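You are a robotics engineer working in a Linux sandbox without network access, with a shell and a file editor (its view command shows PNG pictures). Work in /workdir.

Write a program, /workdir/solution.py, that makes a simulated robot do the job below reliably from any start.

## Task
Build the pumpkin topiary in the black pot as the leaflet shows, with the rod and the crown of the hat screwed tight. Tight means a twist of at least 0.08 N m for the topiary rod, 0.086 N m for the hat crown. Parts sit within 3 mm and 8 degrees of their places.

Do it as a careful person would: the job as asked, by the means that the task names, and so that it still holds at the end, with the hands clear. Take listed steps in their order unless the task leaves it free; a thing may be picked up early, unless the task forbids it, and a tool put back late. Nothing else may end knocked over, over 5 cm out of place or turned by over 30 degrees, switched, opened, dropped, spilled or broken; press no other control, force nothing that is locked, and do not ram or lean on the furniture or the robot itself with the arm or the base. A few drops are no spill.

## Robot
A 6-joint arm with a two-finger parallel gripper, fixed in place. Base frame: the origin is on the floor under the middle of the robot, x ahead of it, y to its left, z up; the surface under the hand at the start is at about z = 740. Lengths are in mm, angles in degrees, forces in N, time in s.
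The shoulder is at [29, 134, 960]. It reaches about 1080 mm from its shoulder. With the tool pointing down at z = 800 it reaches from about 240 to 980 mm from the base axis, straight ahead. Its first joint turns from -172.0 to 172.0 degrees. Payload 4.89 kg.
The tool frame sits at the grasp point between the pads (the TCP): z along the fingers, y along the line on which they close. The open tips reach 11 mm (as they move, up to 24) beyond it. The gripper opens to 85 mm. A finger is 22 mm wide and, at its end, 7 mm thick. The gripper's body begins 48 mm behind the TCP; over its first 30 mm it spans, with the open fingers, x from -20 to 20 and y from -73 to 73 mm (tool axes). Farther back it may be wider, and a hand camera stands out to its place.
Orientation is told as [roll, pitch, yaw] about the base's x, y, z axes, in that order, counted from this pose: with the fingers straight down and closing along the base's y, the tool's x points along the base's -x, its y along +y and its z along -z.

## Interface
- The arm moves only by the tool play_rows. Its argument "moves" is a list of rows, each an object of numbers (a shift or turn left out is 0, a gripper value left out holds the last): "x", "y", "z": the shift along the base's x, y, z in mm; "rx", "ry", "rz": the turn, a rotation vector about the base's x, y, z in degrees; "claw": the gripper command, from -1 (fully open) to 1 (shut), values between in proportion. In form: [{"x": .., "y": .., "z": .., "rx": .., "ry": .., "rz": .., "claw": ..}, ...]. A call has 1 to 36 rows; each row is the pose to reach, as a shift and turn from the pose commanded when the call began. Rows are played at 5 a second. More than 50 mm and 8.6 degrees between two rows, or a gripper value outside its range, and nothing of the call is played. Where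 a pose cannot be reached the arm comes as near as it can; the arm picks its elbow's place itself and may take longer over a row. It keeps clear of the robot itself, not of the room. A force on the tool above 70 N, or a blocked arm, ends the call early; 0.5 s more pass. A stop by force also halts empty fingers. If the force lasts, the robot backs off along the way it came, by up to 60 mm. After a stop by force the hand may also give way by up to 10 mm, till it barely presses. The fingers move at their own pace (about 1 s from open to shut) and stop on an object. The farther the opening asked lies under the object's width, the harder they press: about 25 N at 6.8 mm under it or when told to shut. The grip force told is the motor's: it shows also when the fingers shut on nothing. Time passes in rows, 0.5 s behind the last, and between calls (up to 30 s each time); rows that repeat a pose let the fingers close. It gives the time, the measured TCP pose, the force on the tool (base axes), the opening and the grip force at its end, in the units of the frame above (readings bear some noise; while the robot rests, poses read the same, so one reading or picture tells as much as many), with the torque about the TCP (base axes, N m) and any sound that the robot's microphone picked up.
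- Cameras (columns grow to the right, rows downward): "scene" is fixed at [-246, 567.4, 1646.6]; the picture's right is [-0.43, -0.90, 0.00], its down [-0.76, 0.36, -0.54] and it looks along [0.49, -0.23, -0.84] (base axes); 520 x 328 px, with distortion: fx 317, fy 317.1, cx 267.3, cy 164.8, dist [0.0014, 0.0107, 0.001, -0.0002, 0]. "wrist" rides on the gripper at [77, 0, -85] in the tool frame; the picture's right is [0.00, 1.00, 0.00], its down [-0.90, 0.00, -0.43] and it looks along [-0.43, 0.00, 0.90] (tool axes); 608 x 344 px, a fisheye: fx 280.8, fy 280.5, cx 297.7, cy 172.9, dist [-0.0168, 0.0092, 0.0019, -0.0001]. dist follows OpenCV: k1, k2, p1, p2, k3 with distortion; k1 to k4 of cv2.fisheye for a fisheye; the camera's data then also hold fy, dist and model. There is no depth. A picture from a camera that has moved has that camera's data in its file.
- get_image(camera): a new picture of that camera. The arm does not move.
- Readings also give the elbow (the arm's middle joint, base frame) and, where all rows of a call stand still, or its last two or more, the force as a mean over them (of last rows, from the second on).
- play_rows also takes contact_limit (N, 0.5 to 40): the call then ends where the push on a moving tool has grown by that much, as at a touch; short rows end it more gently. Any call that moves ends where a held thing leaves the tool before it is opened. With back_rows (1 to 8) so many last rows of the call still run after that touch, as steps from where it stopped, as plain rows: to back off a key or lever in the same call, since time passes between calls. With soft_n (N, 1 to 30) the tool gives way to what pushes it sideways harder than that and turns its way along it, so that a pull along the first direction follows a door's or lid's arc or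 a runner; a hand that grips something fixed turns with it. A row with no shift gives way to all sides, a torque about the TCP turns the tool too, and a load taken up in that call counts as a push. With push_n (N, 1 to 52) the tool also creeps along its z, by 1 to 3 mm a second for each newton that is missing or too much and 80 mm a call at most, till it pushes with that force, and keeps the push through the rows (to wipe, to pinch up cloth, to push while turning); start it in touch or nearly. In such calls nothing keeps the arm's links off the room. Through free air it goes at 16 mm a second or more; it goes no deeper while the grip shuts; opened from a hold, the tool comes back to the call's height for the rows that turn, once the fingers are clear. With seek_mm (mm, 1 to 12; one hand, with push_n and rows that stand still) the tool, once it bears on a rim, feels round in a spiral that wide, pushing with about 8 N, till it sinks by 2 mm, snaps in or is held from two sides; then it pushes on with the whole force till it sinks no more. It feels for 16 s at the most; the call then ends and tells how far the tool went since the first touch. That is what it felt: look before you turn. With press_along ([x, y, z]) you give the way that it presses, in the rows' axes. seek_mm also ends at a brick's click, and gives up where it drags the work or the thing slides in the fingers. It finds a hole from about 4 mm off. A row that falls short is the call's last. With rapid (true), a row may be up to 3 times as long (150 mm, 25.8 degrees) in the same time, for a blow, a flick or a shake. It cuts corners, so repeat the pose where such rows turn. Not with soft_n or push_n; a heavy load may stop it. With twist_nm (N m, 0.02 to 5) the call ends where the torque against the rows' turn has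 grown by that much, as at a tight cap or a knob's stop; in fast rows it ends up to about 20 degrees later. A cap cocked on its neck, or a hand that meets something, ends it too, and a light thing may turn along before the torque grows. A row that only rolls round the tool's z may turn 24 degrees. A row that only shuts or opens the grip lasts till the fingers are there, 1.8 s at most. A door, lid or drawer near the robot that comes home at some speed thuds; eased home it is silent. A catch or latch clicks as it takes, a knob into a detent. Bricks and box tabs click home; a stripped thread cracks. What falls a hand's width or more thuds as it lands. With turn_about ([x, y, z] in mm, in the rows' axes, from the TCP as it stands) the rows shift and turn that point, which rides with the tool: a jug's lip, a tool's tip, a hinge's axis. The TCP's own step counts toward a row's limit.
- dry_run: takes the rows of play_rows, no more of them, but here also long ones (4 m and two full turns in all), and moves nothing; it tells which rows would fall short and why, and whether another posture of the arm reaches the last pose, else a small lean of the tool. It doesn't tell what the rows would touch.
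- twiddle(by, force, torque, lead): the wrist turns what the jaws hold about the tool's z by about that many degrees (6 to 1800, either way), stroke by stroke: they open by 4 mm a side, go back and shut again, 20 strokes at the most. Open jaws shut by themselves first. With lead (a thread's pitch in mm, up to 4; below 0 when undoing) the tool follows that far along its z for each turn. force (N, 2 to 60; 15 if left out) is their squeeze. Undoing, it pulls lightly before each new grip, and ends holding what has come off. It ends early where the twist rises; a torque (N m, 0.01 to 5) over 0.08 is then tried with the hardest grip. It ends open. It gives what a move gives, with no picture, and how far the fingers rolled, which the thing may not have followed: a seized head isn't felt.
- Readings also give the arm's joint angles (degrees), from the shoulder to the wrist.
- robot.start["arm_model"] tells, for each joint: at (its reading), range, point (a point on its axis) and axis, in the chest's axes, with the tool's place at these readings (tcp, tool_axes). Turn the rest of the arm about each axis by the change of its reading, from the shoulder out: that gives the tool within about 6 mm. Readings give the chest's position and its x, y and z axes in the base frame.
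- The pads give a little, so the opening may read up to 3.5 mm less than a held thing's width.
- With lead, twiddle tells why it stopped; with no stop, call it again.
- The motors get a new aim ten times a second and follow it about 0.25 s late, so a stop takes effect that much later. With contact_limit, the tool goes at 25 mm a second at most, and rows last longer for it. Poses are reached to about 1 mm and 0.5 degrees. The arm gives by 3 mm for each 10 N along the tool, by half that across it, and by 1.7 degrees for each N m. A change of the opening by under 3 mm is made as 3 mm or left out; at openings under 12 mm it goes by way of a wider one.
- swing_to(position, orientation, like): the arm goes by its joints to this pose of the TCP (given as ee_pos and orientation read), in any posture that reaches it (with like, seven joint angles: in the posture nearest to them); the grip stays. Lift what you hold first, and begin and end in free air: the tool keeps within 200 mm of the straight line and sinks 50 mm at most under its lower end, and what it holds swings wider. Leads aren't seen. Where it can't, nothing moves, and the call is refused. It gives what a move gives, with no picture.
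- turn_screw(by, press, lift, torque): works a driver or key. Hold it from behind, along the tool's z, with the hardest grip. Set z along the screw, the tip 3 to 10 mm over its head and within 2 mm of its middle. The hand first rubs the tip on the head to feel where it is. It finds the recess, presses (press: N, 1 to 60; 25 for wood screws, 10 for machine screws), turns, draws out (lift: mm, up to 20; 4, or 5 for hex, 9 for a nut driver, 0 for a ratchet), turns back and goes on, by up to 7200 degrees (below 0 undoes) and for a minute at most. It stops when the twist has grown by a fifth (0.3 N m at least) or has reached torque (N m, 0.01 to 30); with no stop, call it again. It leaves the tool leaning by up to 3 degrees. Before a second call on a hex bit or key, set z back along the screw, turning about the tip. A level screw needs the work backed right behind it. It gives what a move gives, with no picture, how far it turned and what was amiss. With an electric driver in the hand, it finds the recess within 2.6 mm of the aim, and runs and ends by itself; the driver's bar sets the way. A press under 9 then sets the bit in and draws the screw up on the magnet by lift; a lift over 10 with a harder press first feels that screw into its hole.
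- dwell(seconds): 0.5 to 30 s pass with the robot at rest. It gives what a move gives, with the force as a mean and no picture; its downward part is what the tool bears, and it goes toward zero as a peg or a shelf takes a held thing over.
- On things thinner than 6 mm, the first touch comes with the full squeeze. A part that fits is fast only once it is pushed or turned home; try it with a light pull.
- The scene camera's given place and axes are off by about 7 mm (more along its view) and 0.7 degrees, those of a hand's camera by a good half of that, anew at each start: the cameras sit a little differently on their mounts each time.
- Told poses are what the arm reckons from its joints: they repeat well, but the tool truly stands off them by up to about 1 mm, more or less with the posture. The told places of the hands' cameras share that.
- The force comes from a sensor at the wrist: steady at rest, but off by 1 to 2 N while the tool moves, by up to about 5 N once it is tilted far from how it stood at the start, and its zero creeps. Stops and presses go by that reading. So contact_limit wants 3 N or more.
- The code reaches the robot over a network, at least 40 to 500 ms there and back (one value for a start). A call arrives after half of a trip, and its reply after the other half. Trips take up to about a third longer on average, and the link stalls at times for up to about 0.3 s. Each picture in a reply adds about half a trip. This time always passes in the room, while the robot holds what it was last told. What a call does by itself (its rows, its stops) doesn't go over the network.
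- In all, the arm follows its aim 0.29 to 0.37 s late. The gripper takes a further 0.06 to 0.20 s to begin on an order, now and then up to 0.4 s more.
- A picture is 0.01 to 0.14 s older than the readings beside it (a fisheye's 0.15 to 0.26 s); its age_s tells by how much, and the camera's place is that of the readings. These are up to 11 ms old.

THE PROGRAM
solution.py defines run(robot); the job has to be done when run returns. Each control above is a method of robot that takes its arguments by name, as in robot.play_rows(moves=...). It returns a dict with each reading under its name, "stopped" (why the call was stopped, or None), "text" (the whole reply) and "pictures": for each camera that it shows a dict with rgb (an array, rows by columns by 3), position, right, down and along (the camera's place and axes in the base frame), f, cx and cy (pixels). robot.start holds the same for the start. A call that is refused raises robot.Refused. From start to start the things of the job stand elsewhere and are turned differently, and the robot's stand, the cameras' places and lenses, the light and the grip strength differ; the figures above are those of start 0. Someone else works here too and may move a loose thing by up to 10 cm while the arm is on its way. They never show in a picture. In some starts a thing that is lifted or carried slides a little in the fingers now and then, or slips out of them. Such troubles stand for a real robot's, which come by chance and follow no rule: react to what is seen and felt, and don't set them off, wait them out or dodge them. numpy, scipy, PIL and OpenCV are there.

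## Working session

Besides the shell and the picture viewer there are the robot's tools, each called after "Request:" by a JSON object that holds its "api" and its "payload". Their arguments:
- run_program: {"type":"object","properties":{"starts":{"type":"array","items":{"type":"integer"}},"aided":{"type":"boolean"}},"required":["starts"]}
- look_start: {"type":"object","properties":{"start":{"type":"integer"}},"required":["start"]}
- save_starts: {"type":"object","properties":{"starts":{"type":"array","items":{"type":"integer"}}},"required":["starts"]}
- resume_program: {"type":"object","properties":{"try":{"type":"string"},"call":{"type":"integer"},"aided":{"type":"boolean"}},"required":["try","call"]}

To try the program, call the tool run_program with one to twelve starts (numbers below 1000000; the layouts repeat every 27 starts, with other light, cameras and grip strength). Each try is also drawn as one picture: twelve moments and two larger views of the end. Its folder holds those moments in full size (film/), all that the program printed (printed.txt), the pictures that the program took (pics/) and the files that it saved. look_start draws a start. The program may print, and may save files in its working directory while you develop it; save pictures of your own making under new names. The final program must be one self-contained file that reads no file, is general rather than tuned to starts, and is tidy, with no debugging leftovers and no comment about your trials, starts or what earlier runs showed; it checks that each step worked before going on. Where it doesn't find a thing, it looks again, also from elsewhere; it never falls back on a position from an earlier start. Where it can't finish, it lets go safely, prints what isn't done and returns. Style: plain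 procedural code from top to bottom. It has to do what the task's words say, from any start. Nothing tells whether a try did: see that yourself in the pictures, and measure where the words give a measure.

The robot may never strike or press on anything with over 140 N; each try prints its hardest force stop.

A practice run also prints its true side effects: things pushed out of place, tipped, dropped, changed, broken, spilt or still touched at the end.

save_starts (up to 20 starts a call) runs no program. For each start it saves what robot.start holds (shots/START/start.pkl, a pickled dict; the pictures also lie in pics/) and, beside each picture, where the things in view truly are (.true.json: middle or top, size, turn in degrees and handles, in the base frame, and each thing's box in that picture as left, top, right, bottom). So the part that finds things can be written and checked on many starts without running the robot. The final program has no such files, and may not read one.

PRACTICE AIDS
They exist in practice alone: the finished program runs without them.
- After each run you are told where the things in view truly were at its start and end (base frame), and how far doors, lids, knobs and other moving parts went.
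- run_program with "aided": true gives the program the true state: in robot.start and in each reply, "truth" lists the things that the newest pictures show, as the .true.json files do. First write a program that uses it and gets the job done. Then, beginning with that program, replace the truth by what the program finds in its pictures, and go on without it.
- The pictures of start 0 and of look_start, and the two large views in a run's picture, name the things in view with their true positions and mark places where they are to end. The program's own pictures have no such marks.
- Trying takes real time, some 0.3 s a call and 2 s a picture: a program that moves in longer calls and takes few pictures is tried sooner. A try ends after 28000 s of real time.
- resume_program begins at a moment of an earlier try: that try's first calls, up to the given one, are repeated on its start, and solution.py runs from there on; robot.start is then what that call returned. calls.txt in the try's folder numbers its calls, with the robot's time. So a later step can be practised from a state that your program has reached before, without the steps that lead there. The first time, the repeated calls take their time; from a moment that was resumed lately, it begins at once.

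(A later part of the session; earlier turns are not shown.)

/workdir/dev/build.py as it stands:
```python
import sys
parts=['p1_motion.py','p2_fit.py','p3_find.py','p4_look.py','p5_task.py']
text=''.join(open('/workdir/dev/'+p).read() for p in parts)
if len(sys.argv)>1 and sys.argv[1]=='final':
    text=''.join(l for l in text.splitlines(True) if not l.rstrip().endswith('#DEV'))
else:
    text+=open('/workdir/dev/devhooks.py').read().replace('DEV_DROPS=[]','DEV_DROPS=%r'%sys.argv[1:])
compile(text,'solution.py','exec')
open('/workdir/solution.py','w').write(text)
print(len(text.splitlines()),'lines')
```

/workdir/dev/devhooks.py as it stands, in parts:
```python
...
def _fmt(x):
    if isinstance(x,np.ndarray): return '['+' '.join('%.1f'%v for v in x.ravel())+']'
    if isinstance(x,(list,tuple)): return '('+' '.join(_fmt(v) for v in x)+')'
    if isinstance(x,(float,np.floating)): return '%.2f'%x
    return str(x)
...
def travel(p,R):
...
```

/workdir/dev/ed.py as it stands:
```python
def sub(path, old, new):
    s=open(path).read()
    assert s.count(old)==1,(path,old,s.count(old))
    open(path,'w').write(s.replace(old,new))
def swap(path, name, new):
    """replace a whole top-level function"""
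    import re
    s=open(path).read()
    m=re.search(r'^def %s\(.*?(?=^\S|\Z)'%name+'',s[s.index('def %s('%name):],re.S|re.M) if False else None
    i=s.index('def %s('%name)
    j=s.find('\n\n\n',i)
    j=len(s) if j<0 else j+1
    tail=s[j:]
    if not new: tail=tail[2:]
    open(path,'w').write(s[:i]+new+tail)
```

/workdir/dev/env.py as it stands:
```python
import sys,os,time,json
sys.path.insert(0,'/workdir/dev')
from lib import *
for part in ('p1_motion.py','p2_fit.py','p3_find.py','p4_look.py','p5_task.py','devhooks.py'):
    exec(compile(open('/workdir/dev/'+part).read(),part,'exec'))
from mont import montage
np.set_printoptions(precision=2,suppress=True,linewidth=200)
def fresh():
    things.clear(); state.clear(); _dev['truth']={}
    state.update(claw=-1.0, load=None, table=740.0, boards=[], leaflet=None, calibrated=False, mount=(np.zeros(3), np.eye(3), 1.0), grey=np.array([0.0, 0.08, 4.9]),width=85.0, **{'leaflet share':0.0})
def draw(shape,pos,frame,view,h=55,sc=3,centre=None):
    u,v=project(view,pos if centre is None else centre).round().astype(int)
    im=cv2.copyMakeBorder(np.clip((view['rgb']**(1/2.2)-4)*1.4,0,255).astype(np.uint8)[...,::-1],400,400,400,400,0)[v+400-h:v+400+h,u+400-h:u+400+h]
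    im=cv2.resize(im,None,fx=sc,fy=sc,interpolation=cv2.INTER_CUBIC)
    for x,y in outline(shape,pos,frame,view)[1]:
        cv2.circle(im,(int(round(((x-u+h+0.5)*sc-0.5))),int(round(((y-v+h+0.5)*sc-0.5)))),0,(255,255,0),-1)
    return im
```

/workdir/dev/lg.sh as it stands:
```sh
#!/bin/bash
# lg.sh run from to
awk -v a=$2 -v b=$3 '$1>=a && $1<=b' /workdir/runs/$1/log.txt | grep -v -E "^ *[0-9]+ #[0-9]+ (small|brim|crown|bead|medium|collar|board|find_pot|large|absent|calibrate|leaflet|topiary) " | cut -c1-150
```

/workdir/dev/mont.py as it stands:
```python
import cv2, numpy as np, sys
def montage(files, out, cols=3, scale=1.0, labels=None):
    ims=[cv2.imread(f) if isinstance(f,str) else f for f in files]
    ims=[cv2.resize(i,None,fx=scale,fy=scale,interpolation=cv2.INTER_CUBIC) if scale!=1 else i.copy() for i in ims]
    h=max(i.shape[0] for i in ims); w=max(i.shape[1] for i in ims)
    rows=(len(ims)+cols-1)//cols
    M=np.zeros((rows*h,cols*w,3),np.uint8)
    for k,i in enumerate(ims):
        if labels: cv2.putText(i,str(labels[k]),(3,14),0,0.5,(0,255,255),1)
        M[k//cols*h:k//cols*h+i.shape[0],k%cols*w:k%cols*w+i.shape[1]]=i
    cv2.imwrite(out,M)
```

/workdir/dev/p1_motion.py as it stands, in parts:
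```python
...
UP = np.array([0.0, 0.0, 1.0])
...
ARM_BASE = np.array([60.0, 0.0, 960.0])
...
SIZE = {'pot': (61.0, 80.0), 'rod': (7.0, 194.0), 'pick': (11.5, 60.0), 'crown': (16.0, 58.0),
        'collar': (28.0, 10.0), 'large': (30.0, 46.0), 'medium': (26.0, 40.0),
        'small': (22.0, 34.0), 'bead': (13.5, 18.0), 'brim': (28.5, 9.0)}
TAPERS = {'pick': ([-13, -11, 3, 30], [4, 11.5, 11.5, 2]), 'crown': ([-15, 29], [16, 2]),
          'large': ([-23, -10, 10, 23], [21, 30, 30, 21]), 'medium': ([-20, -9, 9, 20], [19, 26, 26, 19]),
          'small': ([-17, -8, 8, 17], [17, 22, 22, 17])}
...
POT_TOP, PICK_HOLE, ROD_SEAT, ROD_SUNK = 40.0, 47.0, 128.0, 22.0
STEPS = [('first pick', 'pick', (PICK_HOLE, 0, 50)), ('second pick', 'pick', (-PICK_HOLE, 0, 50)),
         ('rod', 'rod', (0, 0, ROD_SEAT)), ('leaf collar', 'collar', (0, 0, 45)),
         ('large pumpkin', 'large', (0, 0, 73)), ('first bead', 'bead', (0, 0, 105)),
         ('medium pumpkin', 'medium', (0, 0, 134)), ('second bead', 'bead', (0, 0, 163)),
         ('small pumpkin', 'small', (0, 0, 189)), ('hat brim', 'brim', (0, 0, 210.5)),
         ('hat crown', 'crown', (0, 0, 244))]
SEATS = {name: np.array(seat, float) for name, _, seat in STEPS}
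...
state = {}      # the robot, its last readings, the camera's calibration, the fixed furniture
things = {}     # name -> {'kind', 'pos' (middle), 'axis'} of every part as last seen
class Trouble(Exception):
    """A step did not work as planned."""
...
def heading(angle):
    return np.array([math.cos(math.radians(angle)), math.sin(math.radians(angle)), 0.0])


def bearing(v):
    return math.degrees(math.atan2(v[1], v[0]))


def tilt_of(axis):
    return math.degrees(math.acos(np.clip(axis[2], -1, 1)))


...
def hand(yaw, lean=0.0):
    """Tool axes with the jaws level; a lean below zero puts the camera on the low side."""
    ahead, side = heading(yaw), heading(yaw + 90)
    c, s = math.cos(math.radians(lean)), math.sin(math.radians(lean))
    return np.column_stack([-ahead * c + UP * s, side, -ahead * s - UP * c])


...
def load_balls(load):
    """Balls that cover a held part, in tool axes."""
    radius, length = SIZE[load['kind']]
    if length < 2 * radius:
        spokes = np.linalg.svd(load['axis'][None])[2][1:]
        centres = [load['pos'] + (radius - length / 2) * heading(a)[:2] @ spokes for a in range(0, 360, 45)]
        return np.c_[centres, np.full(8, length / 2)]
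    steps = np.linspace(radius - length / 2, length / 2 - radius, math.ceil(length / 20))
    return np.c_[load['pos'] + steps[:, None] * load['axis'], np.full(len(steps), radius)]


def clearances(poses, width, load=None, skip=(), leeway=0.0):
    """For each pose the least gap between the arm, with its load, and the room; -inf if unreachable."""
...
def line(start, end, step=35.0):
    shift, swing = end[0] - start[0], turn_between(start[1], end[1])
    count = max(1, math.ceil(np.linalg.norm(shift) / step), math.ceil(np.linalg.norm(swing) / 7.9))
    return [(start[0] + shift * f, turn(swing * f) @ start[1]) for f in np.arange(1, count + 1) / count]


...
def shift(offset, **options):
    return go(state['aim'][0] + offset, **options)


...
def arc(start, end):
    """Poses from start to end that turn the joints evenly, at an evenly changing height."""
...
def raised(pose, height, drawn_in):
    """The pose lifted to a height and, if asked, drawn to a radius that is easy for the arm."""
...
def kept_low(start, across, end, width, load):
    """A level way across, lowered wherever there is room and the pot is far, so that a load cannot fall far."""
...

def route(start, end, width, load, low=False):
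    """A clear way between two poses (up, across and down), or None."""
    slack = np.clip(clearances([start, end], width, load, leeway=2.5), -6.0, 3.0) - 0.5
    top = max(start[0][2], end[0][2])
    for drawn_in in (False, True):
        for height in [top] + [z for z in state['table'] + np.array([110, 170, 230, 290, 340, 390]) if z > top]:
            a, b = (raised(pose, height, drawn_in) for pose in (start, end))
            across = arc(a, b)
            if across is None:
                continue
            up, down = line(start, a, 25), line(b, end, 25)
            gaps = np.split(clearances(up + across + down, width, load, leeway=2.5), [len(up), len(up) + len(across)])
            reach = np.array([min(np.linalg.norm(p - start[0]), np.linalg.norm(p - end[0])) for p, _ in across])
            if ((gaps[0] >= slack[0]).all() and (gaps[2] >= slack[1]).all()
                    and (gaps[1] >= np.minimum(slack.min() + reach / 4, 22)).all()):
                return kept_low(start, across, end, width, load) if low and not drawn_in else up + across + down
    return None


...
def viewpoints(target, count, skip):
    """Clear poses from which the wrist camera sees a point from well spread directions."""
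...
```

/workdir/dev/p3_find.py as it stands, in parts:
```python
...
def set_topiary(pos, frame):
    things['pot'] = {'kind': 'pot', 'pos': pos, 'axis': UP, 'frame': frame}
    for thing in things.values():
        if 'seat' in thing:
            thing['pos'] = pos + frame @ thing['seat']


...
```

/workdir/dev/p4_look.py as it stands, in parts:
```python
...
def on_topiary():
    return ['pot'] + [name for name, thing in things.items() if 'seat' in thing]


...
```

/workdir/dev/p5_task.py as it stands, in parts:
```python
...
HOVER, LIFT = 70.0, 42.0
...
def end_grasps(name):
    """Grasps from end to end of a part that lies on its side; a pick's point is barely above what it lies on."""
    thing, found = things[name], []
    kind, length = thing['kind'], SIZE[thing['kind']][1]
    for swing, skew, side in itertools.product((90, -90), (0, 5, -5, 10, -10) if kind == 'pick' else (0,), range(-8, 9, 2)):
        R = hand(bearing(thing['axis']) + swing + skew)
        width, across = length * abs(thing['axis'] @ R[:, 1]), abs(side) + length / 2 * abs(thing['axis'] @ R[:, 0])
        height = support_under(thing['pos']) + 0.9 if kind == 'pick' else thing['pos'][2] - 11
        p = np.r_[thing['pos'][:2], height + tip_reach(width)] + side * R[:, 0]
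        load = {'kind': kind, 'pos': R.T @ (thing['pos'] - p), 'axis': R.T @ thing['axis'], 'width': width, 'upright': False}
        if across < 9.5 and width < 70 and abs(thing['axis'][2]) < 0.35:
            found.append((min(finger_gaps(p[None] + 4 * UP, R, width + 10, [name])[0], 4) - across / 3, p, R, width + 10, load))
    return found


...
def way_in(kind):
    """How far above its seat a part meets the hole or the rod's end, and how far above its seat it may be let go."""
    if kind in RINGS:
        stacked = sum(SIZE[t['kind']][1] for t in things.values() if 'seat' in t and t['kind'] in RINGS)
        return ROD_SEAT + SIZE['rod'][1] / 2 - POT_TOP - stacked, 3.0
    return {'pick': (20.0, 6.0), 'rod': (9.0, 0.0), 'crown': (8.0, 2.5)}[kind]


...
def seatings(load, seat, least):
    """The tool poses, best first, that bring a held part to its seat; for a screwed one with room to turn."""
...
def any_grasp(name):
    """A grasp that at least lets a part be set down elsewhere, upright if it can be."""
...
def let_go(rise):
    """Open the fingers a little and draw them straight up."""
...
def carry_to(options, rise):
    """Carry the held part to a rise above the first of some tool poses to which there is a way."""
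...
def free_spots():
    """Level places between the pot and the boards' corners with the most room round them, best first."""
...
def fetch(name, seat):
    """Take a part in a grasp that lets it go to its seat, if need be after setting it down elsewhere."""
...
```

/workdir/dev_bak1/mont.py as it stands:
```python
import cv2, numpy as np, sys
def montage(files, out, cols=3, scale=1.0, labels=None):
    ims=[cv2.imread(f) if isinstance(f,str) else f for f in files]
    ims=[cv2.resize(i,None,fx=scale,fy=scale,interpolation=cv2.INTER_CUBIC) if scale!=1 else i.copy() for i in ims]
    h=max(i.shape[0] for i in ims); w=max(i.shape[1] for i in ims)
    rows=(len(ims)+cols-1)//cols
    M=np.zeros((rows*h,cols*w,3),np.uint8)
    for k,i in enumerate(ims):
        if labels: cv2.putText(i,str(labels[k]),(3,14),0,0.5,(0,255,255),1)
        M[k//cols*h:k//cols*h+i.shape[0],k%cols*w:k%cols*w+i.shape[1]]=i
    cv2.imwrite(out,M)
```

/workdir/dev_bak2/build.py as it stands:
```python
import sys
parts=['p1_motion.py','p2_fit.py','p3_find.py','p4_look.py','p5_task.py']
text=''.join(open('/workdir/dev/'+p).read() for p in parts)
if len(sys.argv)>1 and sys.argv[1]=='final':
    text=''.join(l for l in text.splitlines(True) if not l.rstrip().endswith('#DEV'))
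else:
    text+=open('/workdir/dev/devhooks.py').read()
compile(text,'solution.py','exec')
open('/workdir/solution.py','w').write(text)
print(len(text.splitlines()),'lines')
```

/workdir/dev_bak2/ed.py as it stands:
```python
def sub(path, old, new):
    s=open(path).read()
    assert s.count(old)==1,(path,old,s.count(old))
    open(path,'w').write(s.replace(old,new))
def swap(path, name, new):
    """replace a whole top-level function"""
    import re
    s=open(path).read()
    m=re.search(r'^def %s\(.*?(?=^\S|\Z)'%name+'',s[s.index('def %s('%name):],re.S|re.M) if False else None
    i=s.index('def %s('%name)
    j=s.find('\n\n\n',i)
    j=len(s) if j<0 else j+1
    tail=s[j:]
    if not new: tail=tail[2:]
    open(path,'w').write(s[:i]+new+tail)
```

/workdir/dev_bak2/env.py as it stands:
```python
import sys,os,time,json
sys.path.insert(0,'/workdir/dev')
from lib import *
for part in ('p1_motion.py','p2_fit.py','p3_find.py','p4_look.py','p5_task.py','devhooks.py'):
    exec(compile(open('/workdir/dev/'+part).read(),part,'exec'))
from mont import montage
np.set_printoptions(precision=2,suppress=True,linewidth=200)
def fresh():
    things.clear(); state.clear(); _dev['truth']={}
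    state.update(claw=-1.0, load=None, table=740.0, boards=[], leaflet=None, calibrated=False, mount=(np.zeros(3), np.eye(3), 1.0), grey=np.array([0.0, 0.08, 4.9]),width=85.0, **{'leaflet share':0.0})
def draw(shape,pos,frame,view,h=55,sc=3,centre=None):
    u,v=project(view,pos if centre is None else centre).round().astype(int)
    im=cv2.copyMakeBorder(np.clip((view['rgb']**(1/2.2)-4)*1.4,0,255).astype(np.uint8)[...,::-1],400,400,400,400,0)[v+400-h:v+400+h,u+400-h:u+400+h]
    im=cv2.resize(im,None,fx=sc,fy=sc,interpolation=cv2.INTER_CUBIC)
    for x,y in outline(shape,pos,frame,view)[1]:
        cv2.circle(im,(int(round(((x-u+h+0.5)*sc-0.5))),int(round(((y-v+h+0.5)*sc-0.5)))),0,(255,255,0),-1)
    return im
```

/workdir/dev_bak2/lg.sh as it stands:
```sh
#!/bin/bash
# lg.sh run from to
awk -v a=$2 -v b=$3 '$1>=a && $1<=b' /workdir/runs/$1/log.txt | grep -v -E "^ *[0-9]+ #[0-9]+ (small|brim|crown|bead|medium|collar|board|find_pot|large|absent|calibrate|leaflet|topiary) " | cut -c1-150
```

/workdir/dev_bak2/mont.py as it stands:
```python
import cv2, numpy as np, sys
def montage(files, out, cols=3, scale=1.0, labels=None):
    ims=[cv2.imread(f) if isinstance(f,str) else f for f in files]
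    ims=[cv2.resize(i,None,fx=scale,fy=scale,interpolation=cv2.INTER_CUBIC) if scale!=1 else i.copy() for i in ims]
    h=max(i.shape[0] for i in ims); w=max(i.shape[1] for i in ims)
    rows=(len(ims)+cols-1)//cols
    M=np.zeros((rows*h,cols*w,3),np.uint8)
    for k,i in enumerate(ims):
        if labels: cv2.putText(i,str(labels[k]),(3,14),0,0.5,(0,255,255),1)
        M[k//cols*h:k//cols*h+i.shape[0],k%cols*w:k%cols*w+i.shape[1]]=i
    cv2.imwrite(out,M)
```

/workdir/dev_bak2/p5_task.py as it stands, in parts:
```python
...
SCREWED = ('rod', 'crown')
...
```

Request:
{"api": "run_program", "payload": {"starts": [0,5,2,9], "aided": true}}

```text
start 0: the program crashed; ended at 511 s after 207 calls; force stops 0; side effects: none; picture: runs/029_start0/film.png
truly, at the start (base frame, mm): topiary pot middle [356.0, 412.0, 780.0], turned -150.0 degrees; leaf collar middle [244.0, 654.0, 753.0], turned -70.0 degrees; large bored pumpkin middle [13.0, 546.0, 775.0], turned -150.0 degrees; spacer bead middle [19.0, 633.0, 749.0], turned -40.0 degrees; medium bored pumpkin middle [177.0, 520.0, 772.0], turned 122.0 degrees; spacer bead middle [191.0, 407.0, 749.0], turned -22.0 degrees; small bored pumpkin middle [493.0, 200.0, 783.0], turned -45.0 degrees; hat brim middle [156.0, 718.0, 754.0], turned -144.0 degrees; candy corn pick middle [582.0, 65.0, 751.0], turned -66.0 degrees; candy corn pick middle [358.0, 49.0, 751.0], turned -29.0 degrees; topiary rod middle [617.0, 190.0, 841.0], turned -45.0 degrees; hat crown middle [433.0, 139.0, 795.0], turned -45.0 degrees; topiary fittings board middle [525.0, 167.0, 753.0], turned -45.0 degrees
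truly, at the end (base frame, mm): topiary pot middle [356.0, 412.0, 780.0], turned -150.0 degrees; leaf collar middle [244.0, 654.0, 753.0], turned -70.0 degrees; large bored pumpkin middle [13.0, 546.0, 775.0], turned -150.0 degrees; spacer bead middle [19.0, 633.0, 749.0], turned -40.0 degrees; medium bored pumpkin middle [177.0, 520.0, 772.0], turned 122.0 degrees; spacer bead middle [191.0, 407.0, 749.0], turned -22.0 degrees; small bored pumpkin middle [493.0, 200.0, 783.0], turned -45.0 degrees; hat brim middle [156.0, 718.0, 754.0], turned -144.0 degrees; candy corn pick middle [396.0, 436.0, 830.0], turned -114.0 degrees; candy corn pick middle [315.0, 389.0, 830.0], turned -54.0 degrees; topiary rod middle [516.0, 441.0, 747.0], turned -129.0 degrees; hat crown middle [433.0, 139.0, 795.0], turned -45.0 degrees; topiary leaflet middle [536.0, 617.0, 873.0], turned -48.0 degrees; topiary fittings board middle [525.0, 167.0, 753.0], turned -45.0 degrees; topiary parts board middle [141.0, 552.0, 746.0], turned -45.0 degrees
 436 #51 TROUBLE test drop
Traceback (most recent call last):
  File "solution.py", line 1565, in run
    do_step(name, kind, seat, attempt)
    ~~~~~~~^^^^^^^^^^^^^^^^^^^^^^^^^^^
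  File "solution.py", line 1533, in do_step
    fetch(name, seat)
    ~~~~~^^^^^^^^^^^^
  File "solution.py", line 1507, in fetch
    take(name, grasp or any_grasp(name))
                        ~~~~~~~~~^^^^^^
  File "solution.py", line 1181, in any_grasp
    for p, R, opening, load in itertools.chain(*(reachable(name, grasps) for grasps in choices + [end_grasps(name)])):
                                                                                                  ~~~~~~~~~~^^^^^^
  File "solution.py", line 1097, in end_grasps
    p = np.r_[thing['pos'][:2], height + tip_reach(width)] + side * R[:, 0]
                                         ~~~~~~~~~^^^^^^^
  File "solution.py", line 149, in tip_reach
    return 11 + 0.93 * (math.sqrt(57.15 ** 2 - (37.6 - (FULL_OPEN - width) / 2) ** 2) - 43.0)
                        ~~~~~~~~~^^^^^^^^^^^^^^^^^^^^^^^^^^^^^^^^^^^^^^^^^^^^^^^^^^^^
ValueError: math domain error

start 5: the program crashed; ended at 616 s after 230 calls; force stops 0; side effects: none; picture: runs/029_start5/film.png
truly, at the start (base frame, mm): topiary pot middle [389.0, 370.0, 780.0], turned 52.0 degrees; leaf collar middle [274.0, 627.0, 757.0], turned -88.0 degrees; large bored pumpkin middle [87.0, 694.0, 763.0], turned 135.0 degrees; spacer bead middle [-8.0, 578.0, 749.0], turned -123.0 degrees; medium bored pumpkin middle [150.0, 396.0, 760.0], turned -158.0 degrees; spacer bead middle [248.0, 509.0, 761.0], turned 144.0 degrees; small bored pumpkin middle [491.0, 203.0, 783.0], turned -45.0 degrees; hat brim middle [136.0, 610.0, 757.0], turned 67.0 degrees; candy corn pick middle [604.0, 86.0, 751.0], turned -47.0 degrees; candy corn pick middle [550.0, -5.0, 751.0], turned -13.0 degrees; topiary rod middle [615.0, 192.0, 841.0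], turned -45.0 degrees; hat crown middle [431.0, 143.0, 795.0], turned -45.0 degrees; topiary fittings board middle [523.0, 170.0, 753.0], turned -45.0 degrees
truly, at the end (base frame, mm): topiary pot middle [390.0, 370.0, 780.0], turned 52.0 degrees; leaf collar middle [274.0, 627.0, 757.0], turned -88.0 degrees; large bored pumpkin middle [87.0, 694.0, 763.0], turned 135.0 degrees; spacer bead middle [-8.0, 578.0, 749.0], turned -123.0 degrees; medium bored pumpkin middle [150.0, 396.0, 760.0], turned -158.0 degrees; spacer bead middle [248.0, 509.0, 761.0], turned 144.0 degrees; small bored pumpkin middle [491.0, 202.0, 783.0], turned -45.0 degrees; hat brim middle [136.0, 610.0, 757.0], turned 67.0 degrees; candy corn pick middle [360.0, 333.0, 830.0], turned -113.0 degrees; candy corn pick middle [419.0, 407.0, 830.0], turned 44.0 degrees; topiary rod middle [475.0, 288.0, 768.0], turned -115.0 degrees; hat crown middle [431.0, 143.0, 795.0], turned -45.0 degrees; topiary fittings board middle [523.0, 170.0, 753.0], turned -45.0 degrees; topiary leaflet middle [533.0, 607.0, 873.0], turned -45.0 degrees; topiary parts board middle [190.0, 575.0, 746.0], turned -51.0 degrees
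 484 #51 TROUBLE test drop
Traceback (most recent call last):
  File "solution.py", line 1565, in run
    do_step(name, kind, seat, attempt)
    ~~~~~~~^^^^^^^^^^^^^^^^^^^^^^^^^^^
  File "solution.py", line 1533, in do_step
    fetch(name, seat)
    ~~~~~^^^^^^^^^^^^
  File "solution.py", line 1507, in fetch
    take(name, grasp or any_grasp(name))
                        ~~~~~~~~~^^^^^^
  File "solution.py", line 1181, in any_grasp
    for p, R, opening, load in itertools.chain(*(reachable(name, grasps) for grasps in choices + [end_grasps(name)])):
                                                                                                  ~~~~~~~~~~^^^^^^
  File "solution.py", line 1097, in end_grasps
    p = np.r_[thing['pos'][:2], height + tip_reach(width)] + side * R[:, 0]
                                         ~~~~~~~~~^^^^^^^
  File "solution.py", line 149, in tip_reach
    return 11 + 0.93 * (math.sqrt(57.15 ** 2 - (37.6 - (FULL_OPEN - width) / 2) ** 2) - 43.0)
                        ~~~~~~~~~^^^^^^^^^^^^^^^^^^^^^^^^^^^^^^^^^^^^^^^^^^^^^^^^^^^^
ValueError: math domain error

start 2: the program crashed; ended at 607 s after 255 calls; force stops 0; side effects: none; picture: runs/029_start2/film.png
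truly, at the start (base frame, mm): topiary pot middle [426.0, 427.0, 780.0], turned -165.0 degrees; leaf collar middle [381.0, 653.0, 753.0], turned 146.0 degrees; large bored pumpkin middle [204.0, 628.0, 775.0], turned 143.0 degrees; spacer bead middle [175.0, 706.0, 761.0], turned 152.0 degrees; medium bored pumpkin middle [91.0, 495.0, 766.0], turned 124.0 degrees; spacer bead middle [330.0, 576.0, 754.0], turned -139.0 degrees; small bored pumpkin middle [576.0, 285.0, 783.0], turned -46.0 degrees; hat brim middle [203.0, 805.0, 744.0], turned 73.0 degrees; candy corn pick middle [738.0, 220.0, 751.0], turned 147.0 degrees; candy corn pick middle [529.0, 332.0, 751.0], turned 125.0 degrees; topiary rod middle [700.0, 272.0, 841.0], turned -46.0 degrees; hat crown middle [515.0, 226.0, 795.0], turned -46.0 degrees; topiary parts board middle [212.0, 623.0, 746.0], turned -45.0 degrees; topiary leaflet middle [650.0, 660.0, 873.0], turned -51.0 degrees
truly, at the end (base frame, mm): topiary pot middle [426.0, 427.0, 780.0], turned -165.0 degrees; leaf collar middle [381.0, 653.0, 753.0], turned 146.0 degrees; large bored pumpkin middle [204.0, 628.0, 775.0], turned 143.0 degrees; spacer bead middle [175.0, 706.0, 761.0], turned 152.0 degrees; medium bored pumpkin middle [91.0, 495.0, 766.0], turned 124.0 degrees; spacer bead middle [330.0, 576.0, 754.0], turned -139.0 degrees; small bored pumpkin middle [576.0, 285.0, 783.0], turned -46.0 degrees; hat brim middle [203.0, 805.0, 744.0], turned 73.0 degrees; candy corn pick middle [380.0, 415.0, 830.0], turned 20.0 degrees; candy corn pick middle [471.0, 440.0, 830.0], turned -48.0 degrees; topiary rod middle [630.0, 378.0, 773.0], turned 32.0 degrees; hat crown middle [515.0, 226.0, 795.0], turned -46.0 degrees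; topiary parts board middle [212.0, 623.0, 746.0], turned -45.0 degrees
 138 #23 TROUBLE the fingers missed the first pick
 508 #66 TROUBLE test drop
Traceback (most recent call last):
  File "solution.py", line 1565, in run
    do_step(name, kind, seat, attempt)
    ~~~~~~~^^^^^^^^^^^^^^^^^^^^^^^^^^^
  File "solution.py", line 1533, in do_step
    fetch(name, seat)
    ~~~~~^^^^^^^^^^^^
  File "solution.py", line 1507, in fetch
    take(name, grasp or any_grasp(name))
                        ~~~~~~~~~^^^^^^
  File "solution.py", line 1181, in any_grasp
    for p, R, opening, load in itertools.chain(*(reachable(name, grasps) for grasps in choices + [end_grasps(name)])):
                                                                                                  ~~~~~~~~~~^^^^^^
  File "solution.py", line 1097, in end_grasps
    p = np.r_[thing['pos'][:2], height + tip_reach(width)] + side * R[:, 0]
                                         ~~~~~~~~~^^^^^^^
  File "solution.py", line 149, in tip_reach
    return 11 + 0.93 * (math.sqrt(57.15 ** 2 - (37.6 - (FULL_OPEN - width) / 2) ** 2) - 43.0)
                        ~~~~~~~~~^^^^^^^^^^^^^^^^^^^^^^^^^^^^^^^^^^^^^^^^^^^^^^^^^^^^
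ValueError: math domain error

start 9: the program crashed; ended at 640 s after 273 calls; force stops 0; side effects: none; picture: runs/029_start9/film.png
truly, at the start (base frame, mm): topiary pot middle [512.0, 354.0, 780.0], turned -156.0 degrees; leaf collar middle [400.0, 627.0, 757.0], turned 160.0 degrees; large bored pumpkin middle [171.0, 613.0, 763.0], turned -5.0 degrees; spacer bead middle [307.0, 601.0, 761.0], turned -130.0 degrees; medium bored pumpkin middle [305.0, 477.0, 772.0], turned 112.0 degrees; spacer bead middle [399.0, 536.0, 761.0], turned -34.0 degrees; small bored pumpkin middle [633.0, 203.0, 783.0], turned -45.0 degrees; hat brim middle [279.0, 676.0, 757.0], turned -1.0 degrees; candy corn pick middle [768.0, 107.0, 751.0], turned -46.0 degrees; candy corn pick middle [566.0, 293.0, 751.0], turned 52.0 degrees; topiary rod middle [757.0, 192.0, 841.0], turned -45.0 degrees; hat crown middle [573.0, 143.0, 795.0], turned -45.0 degrees; topiary parts board middle [300.0, 563.0, 746.0], turned -37.0 degrees
truly, at the end (base frame, mm): topiary pot middle [512.0, 354.0, 780.0], turned -156.0 degrees; leaf collar middle [400.0, 627.0, 757.0], turned 160.0 degrees; large bored pumpkin middle [171.0, 613.0, 763.0], turned -5.0 degrees; spacer bead middle [307.0, 601.0, 761.0], turned -130.0 degrees; medium bored pumpkin middle [305.0, 477.0, 772.0], turned 112.0 degrees; spacer bead middle [399.0, 536.0, 761.0], turned -34.0 degrees; small bored pumpkin middle [633.0, 203.0, 783.0], turned -45.0 degrees; hat brim middle [279.0, 676.0, 757.0], turned -1.0 degrees; candy corn pick middle [554.0, 374.0, 830.0], turned -100.0 degrees; candy corn pick middle [469.0, 335.0, 830.0], turned 141.0 degrees; topiary rod middle [610.0, 317.0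, 808.0], turned 11.0 degrees; hat crown middle [573.0, 143.0, 795.0], turned -45.0 degrees; topiary parts board middle [300.0, 563.0, 746.0], turned -37.0 degrees
 266 #37 TROUBLE no place to put down the second pick
 528 #66 TROUBLE test drop
Traceback (most recent call last):
  File "solution.py", line 1565, in run
    do_step(name, kind, seat, attempt)
    ~~~~~~~^^^^^^^^^^^^^^^^^^^^^^^^^^^
  File "solution.py", line 1533, in do_step
    fetch(name, seat)
    ~~~~~^^^^^^^^^^^^
  File "solution.py", line 1507, in fetch
    take(name, grasp or any_grasp(name))
                        ~~~~~~~~~^^^^^^
  File "solution.py", line 1181, in any_grasp
    for p, R, opening, load in itertools.chain(*(reachable(name, grasps) for grasps in choices + [end_grasps(name)])):
                                                                                                  ~~~~~~~~~~^^^^^^
  File "solution.py", line 1097, in end_grasps
    p = np.r_[thing['pos'][:2], height + tip_reach(width)] + side * R[:, 0]
                                         ~~~~~~~~~^^^^^^^
  File "solution.py", line 149, in tip_reach
    return 11 + 0.93 * (math.sqrt(57.15 ** 2 - (37.6 - (FULL_OPEN - width) / 2) ** 2) - 43.0)
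                        ~~~~~~~~~^^^^^^^^^^^^^^^^^^^^^^^^^^^^^^^^^^^^^^^^^^^^^^^^^^^^
ValueError: math domain error
```

```bash
cd /workdir; for s in 0 5 2 9; do echo == $s; dev/lg.sh 029_start$s 100 3000 | grep -v -E "hover|seated|DONE|slid to" | cut -c1-140; done; python3 - <<'E'
import glob,cv2,sys
sys.path.insert(0,'/workdir/dev')
from mont import montage
montage([sorted(glob.glob(f'/workdir/runs/029_start{s}/pics/*wrist*.png'))[-2] for s in (0,5,2,9)],'/workdir/dev/m1.png',cols=2)
E
```

```text
== 0
 128 #22 locate first pick 4 (0.64) (103.65 [0.9 0.2 -1.1] err[-1.1 -1.1 0.2]t104)
 144 #23 grip 6.80 24.60 [-0.2 5.9 -0.4] (0.40 0.00 0.10)
 180 #27 locate first pick 4 (0.69) (103.71 [-1.0 0.0 0.4] err[-0.8 -1.0 0.5]t104)
 194 #28 grip 22.40 24.70 [0.2 -0.2 -0.1] (-0.80 0.50 0.50)
 211 #29 in hand pick 0.73 0.74 [-0.2 -0.2 0.1] -0.9 lean -64 w22.4 true[0.8 -0.0 1.8]t0
 216 #29 in at [0.1 -0.1 -9.7]
 263 #36 locate second pick 4 (0.29 0.75) (103.88 [2.7 -8.9 -1.7] err[-1.2 -1.0 0.6]t104)
 286 #37 grip 22.40 24.60 [-0.0 -0.1 0.2] (0.50 0.10 0.00)
 327 #41 locate second pick 4 (0.74) (102.81 [-0.2 0.3 0.1] err[0.2 -0.8 0.3]t104)
 346 #42 grip 22.40 25.20 [0.4 0.1 -0.2] (-0.10 -0.10 -0.10)
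 356 #43 in hand pick 0.52 0.66 [3.6 0.2 -0.5] -6.0 lean -64 w22.4 true[3.7 -1.3 1.9]t4
 356 #43 over pot 0.46 [-1.4 0.9 0.0] 100
 360 #43 in at [0.1 1.1 -9.0]
 404 #50 locate rod 4 (0.69) (0.20 [0.3 0.0 1.0] err[-0.1 -1.0 0.2]t0)
 422 #51 grip 14.10 24.70 [-0.5 -0.2 -0.2] (0.30 0.30 -0.20)
 434 #51 DROPPED rod [466.0 352.6 1030.0]
 436 #51 TROUBLE test drop
 480 #61 rod (0.69 0.34 0.31 0.15 0.09 0.09) (err[0.5 -0.6 -2.6]t90)
 511 #65 locate rod 4 (0.61 0.62 0.07 0.04 0.03 0.00 0.00) (89.99 [-0.8 1.0 2.7] err[-0.3 0.3 0.1]t90)
== 5
 103 #18 pick (0.78 0.61 0.26 0.17) (err[-0.1 0.7 0.5]t104 err[-1.2 -0.9 0.7]t104)
 103 #18 rod (0.81 0.28 0.08) (err[-0.4 0.6 0.1]t0)
 143 #22 locate first pick 4 (0.76) (103.24 [0.4 0.4 -0.2] err[0.4 1.1 0.3]t104)
 159 #23 grip 22.40 27.60 [0.2 -0.2 0.1] (-0.20 0.10 -0.10)
 203 #27 locate first pick 4 (0.68) (103.32 [-0.4 0.6 0.1] err[-1.2 0.4 0.3]t104)
 224 #28 grip 22.40 27.00 [0.5 -0.5 -0.0] (0.50 -1.20 0.50)
 241 #29 in hand pick 0.69 0.75 [-0.9 -0.1 -0.1] -2.1 lean -64 w22.4 true[0.5 0.3 0.3]t1
 246 #29 in at [0.3 -0.2 -8.8]
 300 #36 locate second pick 4 (0.73) (103.12 [0.3 0.4 -0.6] err[-0.9 -0.5 0.1]t104)
 317 #37 grip 6.80 26.40 [0.2 0.2 0.1] (-0.80 -0.80 0.50)
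 359 #41 locate second pick 4 (0.72) (103.16 [-0.3 -0.9 0.3] err[-1.1 -0.1 0.5]t104)
 375 #42 grip 22.40 26.60 [0.4 -0.5 -0.9] (1.60 -0.30 0.10)
 392 #43 in hand pick 0.77 0.79 [-0.2 -0.2 0.5] -1.1 lean -64 w22.4 true[1.0 0.6 1.0]t1
 392 #43 over pot 0.46 [0.4 -2.2 0.0] 100
 397 #43 in at [0.4 -0.4 -9.8]
 447 #50 locate rod 4 (0.79) (0.11 [-0.2 0.3 0.5] err[-0.6 1.0 0.6]t0)
 473 #51 grip 14.00 26.80 [-0.4 0.0 -0.0] (0.20 0.70 0.70)
 482 #51 DROPPED rod [564.0 252.7 947.1]
 484 #51 TROUBLE test drop
 536 #61 rod (0.37 0.17 0.17 0.16 0.15 0.14 0.13) (err[14.8 -0.1 -24.8]t105)
 570 #65 locate rod 4 (0.29 0.38 0.29 0.22 0.11 0.09) (98.23 [8.2 -2.9 24.2] err[23.0 -2.9 -0.6]t105)
 594 #69 locate rod 4 (0.31 0.40 0.30 0.16 0.15) (90.55 [-65.5 -71.8 1.7] err[-42.6 -74.7 1.1]t105)
 615 #73 locate rod 4 (0.38 0.30 0.27 0.22 0.11) (89.99 [2.8 0.9 -3.4] err[-39.8 -73.8 -2.3]t105)
== 2
 124 #22 locate first pick 4 (0.66) (103.51 [0.5 0.1 0.1] err[1.1 1.4 0.2]t104)
 138 #23 grip 22.00 34.40 [-0.4 0.2 3.7] (-1.80 -0.50 8.80)
 138 #23 TROUBLE the fingers missed the first pick
 190 #33 pick (0.77 0.26) (err[0.5 -0.3 0.2]t93 err[1.6 0.6 -0.4]t104)
 190 #33 rod (0.77 0.12) (err[-0.1 -0.6 -0.9]t0)
 221 #37 locate first pick 4 (0.71) (91.55 [0.2 0.2 -0.3] err[0.7 -0.1 -0.1]t93)
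 235 #38 grip 22.40 34.40 [-0.3 0.1 0.5] (-0.30 -0.20 0.50)
 273 #42 locate first pick 4 (0.71) (91.98 [1.6 1.3 0.2] err[0.4 -1.1 0.2]t93)
 293 #43 grip 22.40 34.40 [-0.2 -0.2 0.1] (-0.70 -0.10 0.70)
 302 #44 in hand pick 0.57 0.60 [1.4 0.5 -2.1] 0.4 lean -64 w22.4 true[0.2 0.4 0.4]t1
 307 #44 in at [-0.3 0.0 -9.7]
 355 #51 locate second pick 4 (0.68) (103.24 [-0.5 0.9 0.4] err[1.1 1.5 0.0]t104)
 370 #52 grip 6.80 34.20 [-0.0 -5.6 0.3] (-0.50 -0.20 0.30)
 416 #56 locate second pick 4 (0.70) (103.68 [0.2 -0.4 0.4] err[0.1 -0.9 0.6]t104)
 429 #57 grip 22.40 34.90 [-0.4 0.2 0.2] (-0.70 -0.60 0.10)
 439 #58 in hand pick 0.62 0.65 [1.6 0.7 -2.2] -0.2 lean -64 w22.4 true[0.5 0.4 0.5]t0
 439 #58 over pot 0.49 [-1.4 1.4 0.0] 100
 443 #58 in at [-0.4 -0.1 -9.1]
 484 #65 locate rod 4 (0.68) (0.10 [0.1 0.6 1.2] err[-0.0 0.1 0.2]t0)
 500 #66 grip 14.00 34.60 [-0.3 -0.3 -0.0] (-0.90 0.60 -0.10)
 506 #66 DROPPED rod [687.0 285.4 955.0]
 508 #66 TROUBLE test drop
 553 #76 rod (0.43 0.35 0.34 0.23 0.14 0.11 0.09 0.09) (err[-493.3 0.4 -32.2]t90)
 585 #80 locate rod 4 (0.34 0.30 0.23 0.19 0.10) (90.23 [-1.0 -0.5 -1.5] err[-494.3 -0.1 -33.7]t90)
 606 #84 locate rod 4 (0.36 0.24 0.16 0.14 0.09 0.08 0.08) (90.18 [-1.7 1.5 -0.9] err[-496.0 1.5 -34.5]t90)
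== 9
 120 #22 locate first pick 4 (0.75) (103.48 [0.2 0.6 0.3] err[-0.4 -0.7 0.3]t104)
 142 #23 grip 6.90 27.50 [0.2 -0.0 0.4] (-0.40 0.30 0.10)
 175 #27 locate first pick 4 (0.71) (103.64 [-1.6 -2.2 0.2] err[-0.7 -0.7 0.4]t104)
 188 #28 grip 22.50 27.50 [0.1 0.1 0.4] (1.00 0.80 1.20)
 201 #29 in hand pick 0.69 0.72 [1.0 -0.0 -3.0] 1.1 lean 64 w22.5 true[-0.3 -0.0 0.4]t1
 201 #29 over pot 0.77 [0.5 0.0 0.0] 116
 205 #29 in at [0.2 0.3 -9.6]
 247 #36 locate second pick 4 (0.74) (103.26 [-0.0 0.2 -0.3] err[-0.1 0.9 0.5]t104)
 264 #37 grip 22.50 28.00 [-0.1 0.0 -0.4] (-0.30 0.10 0.00)
 266 #37 TROUBLE no place to put down the second pick
 332 #47 pick (0.68) (err[-0.6 0.0 -1.5]t104)
 332 #47 rod (0.82 0.25 0.20) (err[-0.2 -0.3 -0.8]t0)
 364 #51 locate second pick 4 (0.73) (103.86 [0.0 0.4 1.0] err[-0.6 0.4 -0.5]t104)
 384 #52 grip 22.50 27.60 [-0.1 0.3 -0.3] (0.70 -0.30 -0.30)
 428 #56 locate second pick 4 (0.74) (103.71 [-0.2 -1.0 0.2] err[-0.3 -1.2 0.4]t104)
 447 #57 grip 22.50 27.80 [-0.3 -0.1 -0.2] (0.60 1.20 1.60)
 456 #58 in hand pick 0.64 0.67 [1.7 0.2 -1.1] -1.6 lean -64 w22.5 true[1.0 -0.4 0.8]t2
 456 #58 over pot 0.52 [-1.3 1.3 0.0] 100
 460 #58 in at [-0.3 0.6 -8.6]
 501 #65 locate rod 4 (0.77) (0.09 [-0.1 0.4 0.9] err[-0.3 0.0 0.1]t0)
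 516 #66 grip 14.10 27.50 [0.0 -0.2 -0.2] (0.10 0.30 0.30)
 526 #66 DROPPED rod [667.5 273.6 1030.0]
 528 #66 TROUBLE test drop
 570 #76 rod (0.46 0.28 0.26 0.21 0.21 0.20 0.19 0.11) (err[-432.7 22.2 -65.0]t66)
 605 #80 locate rod 4 (0.35 0.21 0.19 0.19 0.13) (90.89 [-0.6 -1.1 -5.0] err[-433.3 21.1 -70.0]t66)
 622 #84 locate rod 4 (0.30 0.20 0.16 0.13 0.13 0.10) (90.76 [0.6 -1.0 -0.5] err[-432.7 20.1 -70.5]t66)
 640 #88 locate rod 4 (0.39 0.36 0.20 0.19 0.18) (91.26 [2.7 -2.6 0.1] err[-430.0 17.5 -70.4]t66)
```

View /workdir/dev/m1.png

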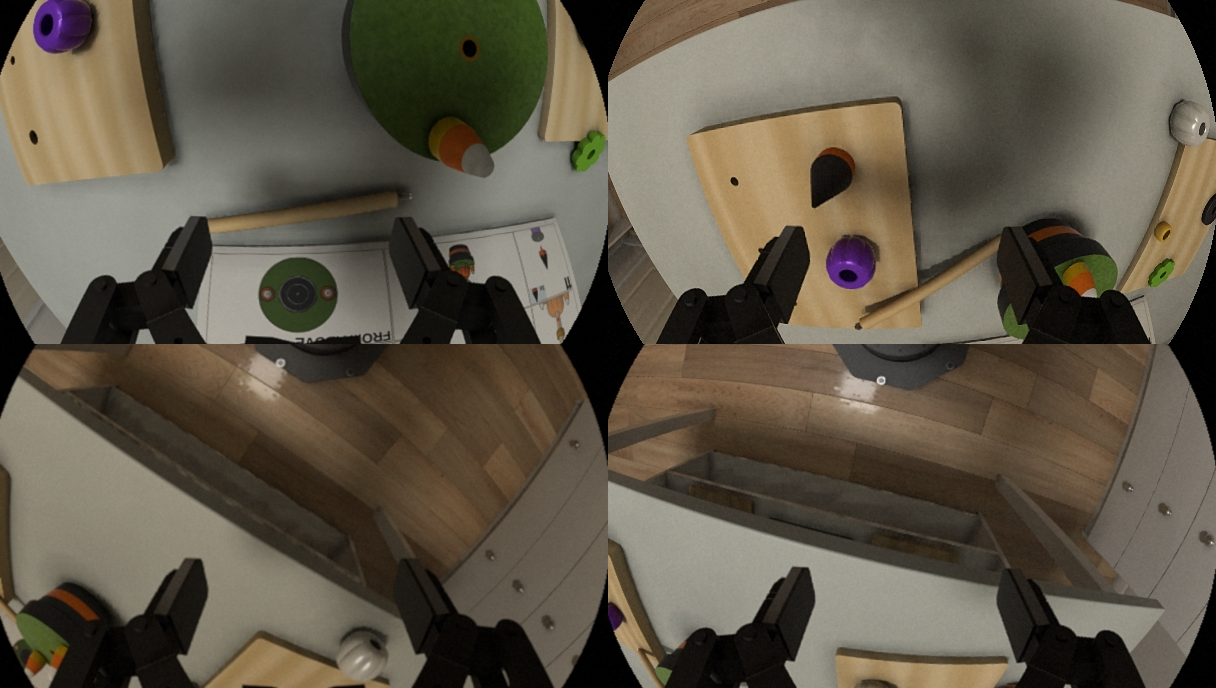

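```bash
cd /workdir; grep -l "left the tool" runs/*/log.txt; grep -h "TROUBLE" runs/021*/log.txt | cut -c1-90; cat dev/lay.py | head -30; ls shots | wc -l; ls runs/*/world.pkl
```

```text
runs/022_start2/log.txt
import json,math
def layout(s):
    L=[]
    for c in ('scene','wrist'):
        d=json.load(open(f'/workdir/shots/{s}/pics/000_{c}.true.json')); L+=d['things']
    seen=set();out=[]
    for t in L:
        k=(t['name'],tuple(t['centre']))
        if k in seen: continue
        seen.add(k); out.append(t)
    return out
if __name__=='__main__':
  for s in range(27):
    out=layout(s)
    pot=[t for t in out if t['name']=='topiary pot'][0]; x,y,_=pot['centre']
    rr=[math.hypot(t['centre'][0]-60,t['centre'][1]) for t in out if 'board' not in t['name'] and 'leaflet' not in t['name']]
    print(s,len(out),'pot r%.0f az%.0f'%(math.hypot(x-60,y),math.degrees(math.atan2(y,x-60))),'parts r %.0f-%.0f'%(min(rr),max(rr)),*[t['name'].split()[-2 if 'bored' not in t['name'] else 0][:5]+str(t['tilt']) for t in out if 8<t['tilt']<170], 'B',sum('board' in t['name'] for t in out),'L',sum('leaflet' in t['name'] for t in out))
27
runs/022_start0/world.pkl
runs/022_start1/world.pkl
runs/022_start10/world.pkl
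runs/022_start2/world.pkl
runs/022_start4/world.pkl
runs/022_start5/world.pkl
runs/022_start6/world.pkl
runs/022_start7/world.pkl
runs/029_start0/world.pkl
runs/029_start2/world.pkl
runs/029_start5/world.pkl
runs/029_start9/world.pklgrep: runs/021*/log.txt: No such file or directory
```

```bash
cd /workdir; grep -h "TROUBLE" runs/02[01]*/printed.txt | cut -c1-110
python3 - <<'E'
import sys; sys.path.insert(0,'/workdir/dev')
from ed import *
P5='/workdir/dev/p5_task.py'
sub(P5,'''    kind, length = thing['kind'], SIZE[thing['kind']][1]
''','''    kind, length = thing['kind'], SIZE[thing['kind']][1]
    if length > 70 or abs(thing['axis'][2]) > 0.35:
        return found
''')
sub(P5,"if across < 9.5 and width < 70 and abs(thing['axis'][2]) < 0.35:","if across < 9.5:")
E
cat > dev/mock.py <<'E'
"""Planner mock: no robot, ideal moves."""
exec(open('/workdir/dev/env.py').read())
import copy
LOG=[]
def note(*a): LOG.append(' '.join(_fmt(x) for x in a))
def play(poses,**limits):
    state['aim']=poses[-1]; state['p'],state['R']=poses[-1]; state['rows']=state.get('rows',0)+len(poses); return False
def set_jaws(w): state['width']=w
def take(name,grasp):
    p,R,opening,load=grasp
    travel(p+HOVER*UP,R); go(p,R)
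    state['load']=dict(load,name=name,taken=R,fresh=True); state['width']=load['width']
    note('take',name,'lean',load.get('lean'),'slant %.0f'%tilt_of(-R[:,2]),'w',load['width'],opening)
    del things[name]; shift(LIFT*UP)
def locate(name):
    t=things[name]
    vs=viewpoints(t['pos'],4,[name]); n=0
    for p,R in vs:
        if route(state['aim'],(p,R),state['width'],state['load']): travel(p,R); n+=1
    if n<3: note('few views',name,n)
    if n<2: raise Trouble('too few views')
_go=go
def go(p,R=None,step=20.0,settle=1,**limits):
    if limits and step==3: p=p+9*UP
    return _go(p,R,step,settle)
def world(run):
    fresh()
    t,s=pickle.load(open(f'/workdir/runs/{run}/world.pkl','rb'))
    things.update(t); state.update(s); state.update(blocked=[],calibrated=True)
    az=bearing(things['pot']['pos']-ARM_BASE)
    play([(np.r_[ARM_BASE[:2],1100]+600*heading(az),hand(az))])
def seat(name):
    kind=dict((s[0],s[1]) for s in STEPS)[name]
    things[name]={'kind':kind,'axis':UP,'seat':SEATS[name]}; set_topiary(things['pot']['pos'],things['pot']['frame'])
def step(name):
    fetch(name,SEATS[name]); load=state['load']
    rise,drop=way_in(load['kind'])
    p,R=carry_to(seatings(load,SEATS[name],1.0),rise+20)
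    go(p); let_go(70 if load['kind'] in SCREWED else rise+30); seat(name)
    target=things['pot']['pos']+(160 if 'seat' in things.get('rod',{}) else POT_TOP)*UP; n=0
    for p,R in viewpoints(target,3,on_topiary()):
        if route(state['aim'],(p,R),state['width'],None): travel(p,R); n+=1
    if n<2: raise Trouble('too few topiary views')
if __name__=='__main__':
    for run in sys.argv[1:]:
        world(run); LOG.clear(); t0=time.time()
        for name,kind,_ in STEPS:
            if name not in things: print(run,'missing',name); seat(name); continue
            try: step(name)
            except Trouble as e:
                print(run,name,'TROUBLE',e,LOG[-1:]); state['load']=None; state['width']=85; seat(name); shift(100*UP)
        print(run,'takes',sum(l.startswith('take') for l in LOG),[l for l in LOG if 'few' in l],'%.0fs'%(time.time()-t0))
E
python3 dev/mock.py 029_start9 029_start5 029_start2
```

```text
 296 #34 TROUBLE the first pick does not find its way in
 310 #34 TROUBLE no room to put the first pick down
 315 #34 TROUBLE no room to put the first pick down
 317 #34 TROUBLE no room to put the first pick down
 318 #34 TROUBLE no room to put the first pick down
 606 #64 TROUBLE no clear way with the large pumpkin
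 299 #36 TROUBLE the first pick offers no good grasp
 539 #64 TROUBLE the first pick offers no good grasp
 777 #92 TROUBLE the first pick offers no good grasp
1016 #120 TROUBLE the first pick offers no good grasp
1271 #148 TROUBLE the first pick offers no good grasp
029_start9 second pick TROUBLE no place to put down the second pick ['take second pick lean -104 slant 1 w 22.60 36.60']
029_start9 takes 12 [] 68s
029_start5 takes 13 [] 59s
029_start2 missing second pick
029_start2 takes 11 [] 40s
```

```bash
cd /workdir; cat > /tmp/d1.py <<'E'
__name__='x'
exec(open('/workdir/dev/mock.py').read())
world('029_start9'); step('first pick'); locate('second pick'); g=any_grasp('second pick'); take('second pick',g)
p,R=state['aim']; load=state['load']
print(p,things['pot']['pos'],things['first pick']['pos'])
print(clearances([(p+h*UP,R) for h in range(-42,200,12)],state['width'],load))
print(clearances([(p+h*UP,R) for h in range(-42,200,12)],state['width']))
print(len(free_spots()))
E
python3 /tmp/d1.py
```

```text
[568.42 291.6  809.35] [511.85 353.44 780.  ] [554.8  372.53 830.  ]
[-11.21 -11.21 -11.21 -11.21 -11.21 -11.21 -11.21  -1.13  10.81  22.78  34.77  46.76  58.76  65.57  72.83  81.07  90.05  99.59 109.56 119.88 130.45]
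[  1.69   5.8    5.8    6.07   9.15   9.15   9.15  11.67  20.93  31.98  43.52  55.25  64.46  70.33  77.61  85.93  95.03 104.71 114.82 125.26 135.95]
16
```

```bash
cd /workdir; python3 - <<'E'
import sys; sys.path.insert(0,'/workdir/dev')
from ed import *
P1='/workdir/dev/p1_motion.py'
sub(P1,'''    steps = np.linspace(radius - length / 2, length / 2 - radius, math.ceil(length / 20))
    return np.c_[load['pos'] + steps[:, None] * load['axis'], np.full(len(steps), radius)]
''','''    steps = np.linspace(4 - length / 2, length / 2 - 4, math.ceil(length / 11))
    radii = np.interp(steps, *TAPERS.get(load['kind'], ([0], [radius])))
    return np.c_[load['pos'] + steps[:, None] * load['axis'], np.minimum(radii, length / 2 + 2 - np.abs(steps))]
''')
swap(P1,'route','''def route(start, end, width, load, low=False):
    """A clear way between two poses (up, across and down), or None. Near its ends it may be as tight as they are."""
    tight = np.clip(clearances([start, end], width, load, leeway=2.5), [-20, -6], 3) - 0.5
    top = max(start[0][2], end[0][2])
    for drawn_in in (False, True):
        for height in [top] + [z for z in state['table'] + np.array([110, 170, 230, 290, 340, 390]) if z > top]:
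            a, b = (raised(pose, height, drawn_in) for pose in (start, end))
            across = arc(a, b)
            if across is None:
                continue
            up, down = line(start, a, 25), line(b, end, 25)
            reach = np.array([[np.linalg.norm(p - start[0]), np.linalg.norm(p - end[0])] for p, _ in across])
            needed = np.r_[np.full(len(up), tight[0]), np.minimum((np.maximum(tight, 0) + reach / 4).min(1), 22),
                           np.full(len(down), tight[1])]
            if (clearances(up + across + down, width, load, leeway=2.5) >= needed).all():
                return kept_low(start, across, end, width, load) if low and not drawn_in else up + across + down
    return None
''')
E
python3 dev/mock.py 029_start9 029_start0; python3 dev/build.py
```

```text
029_start9 takes 13 [] 73s
029_start0 takes 13 [] 73s
1647 lines
```

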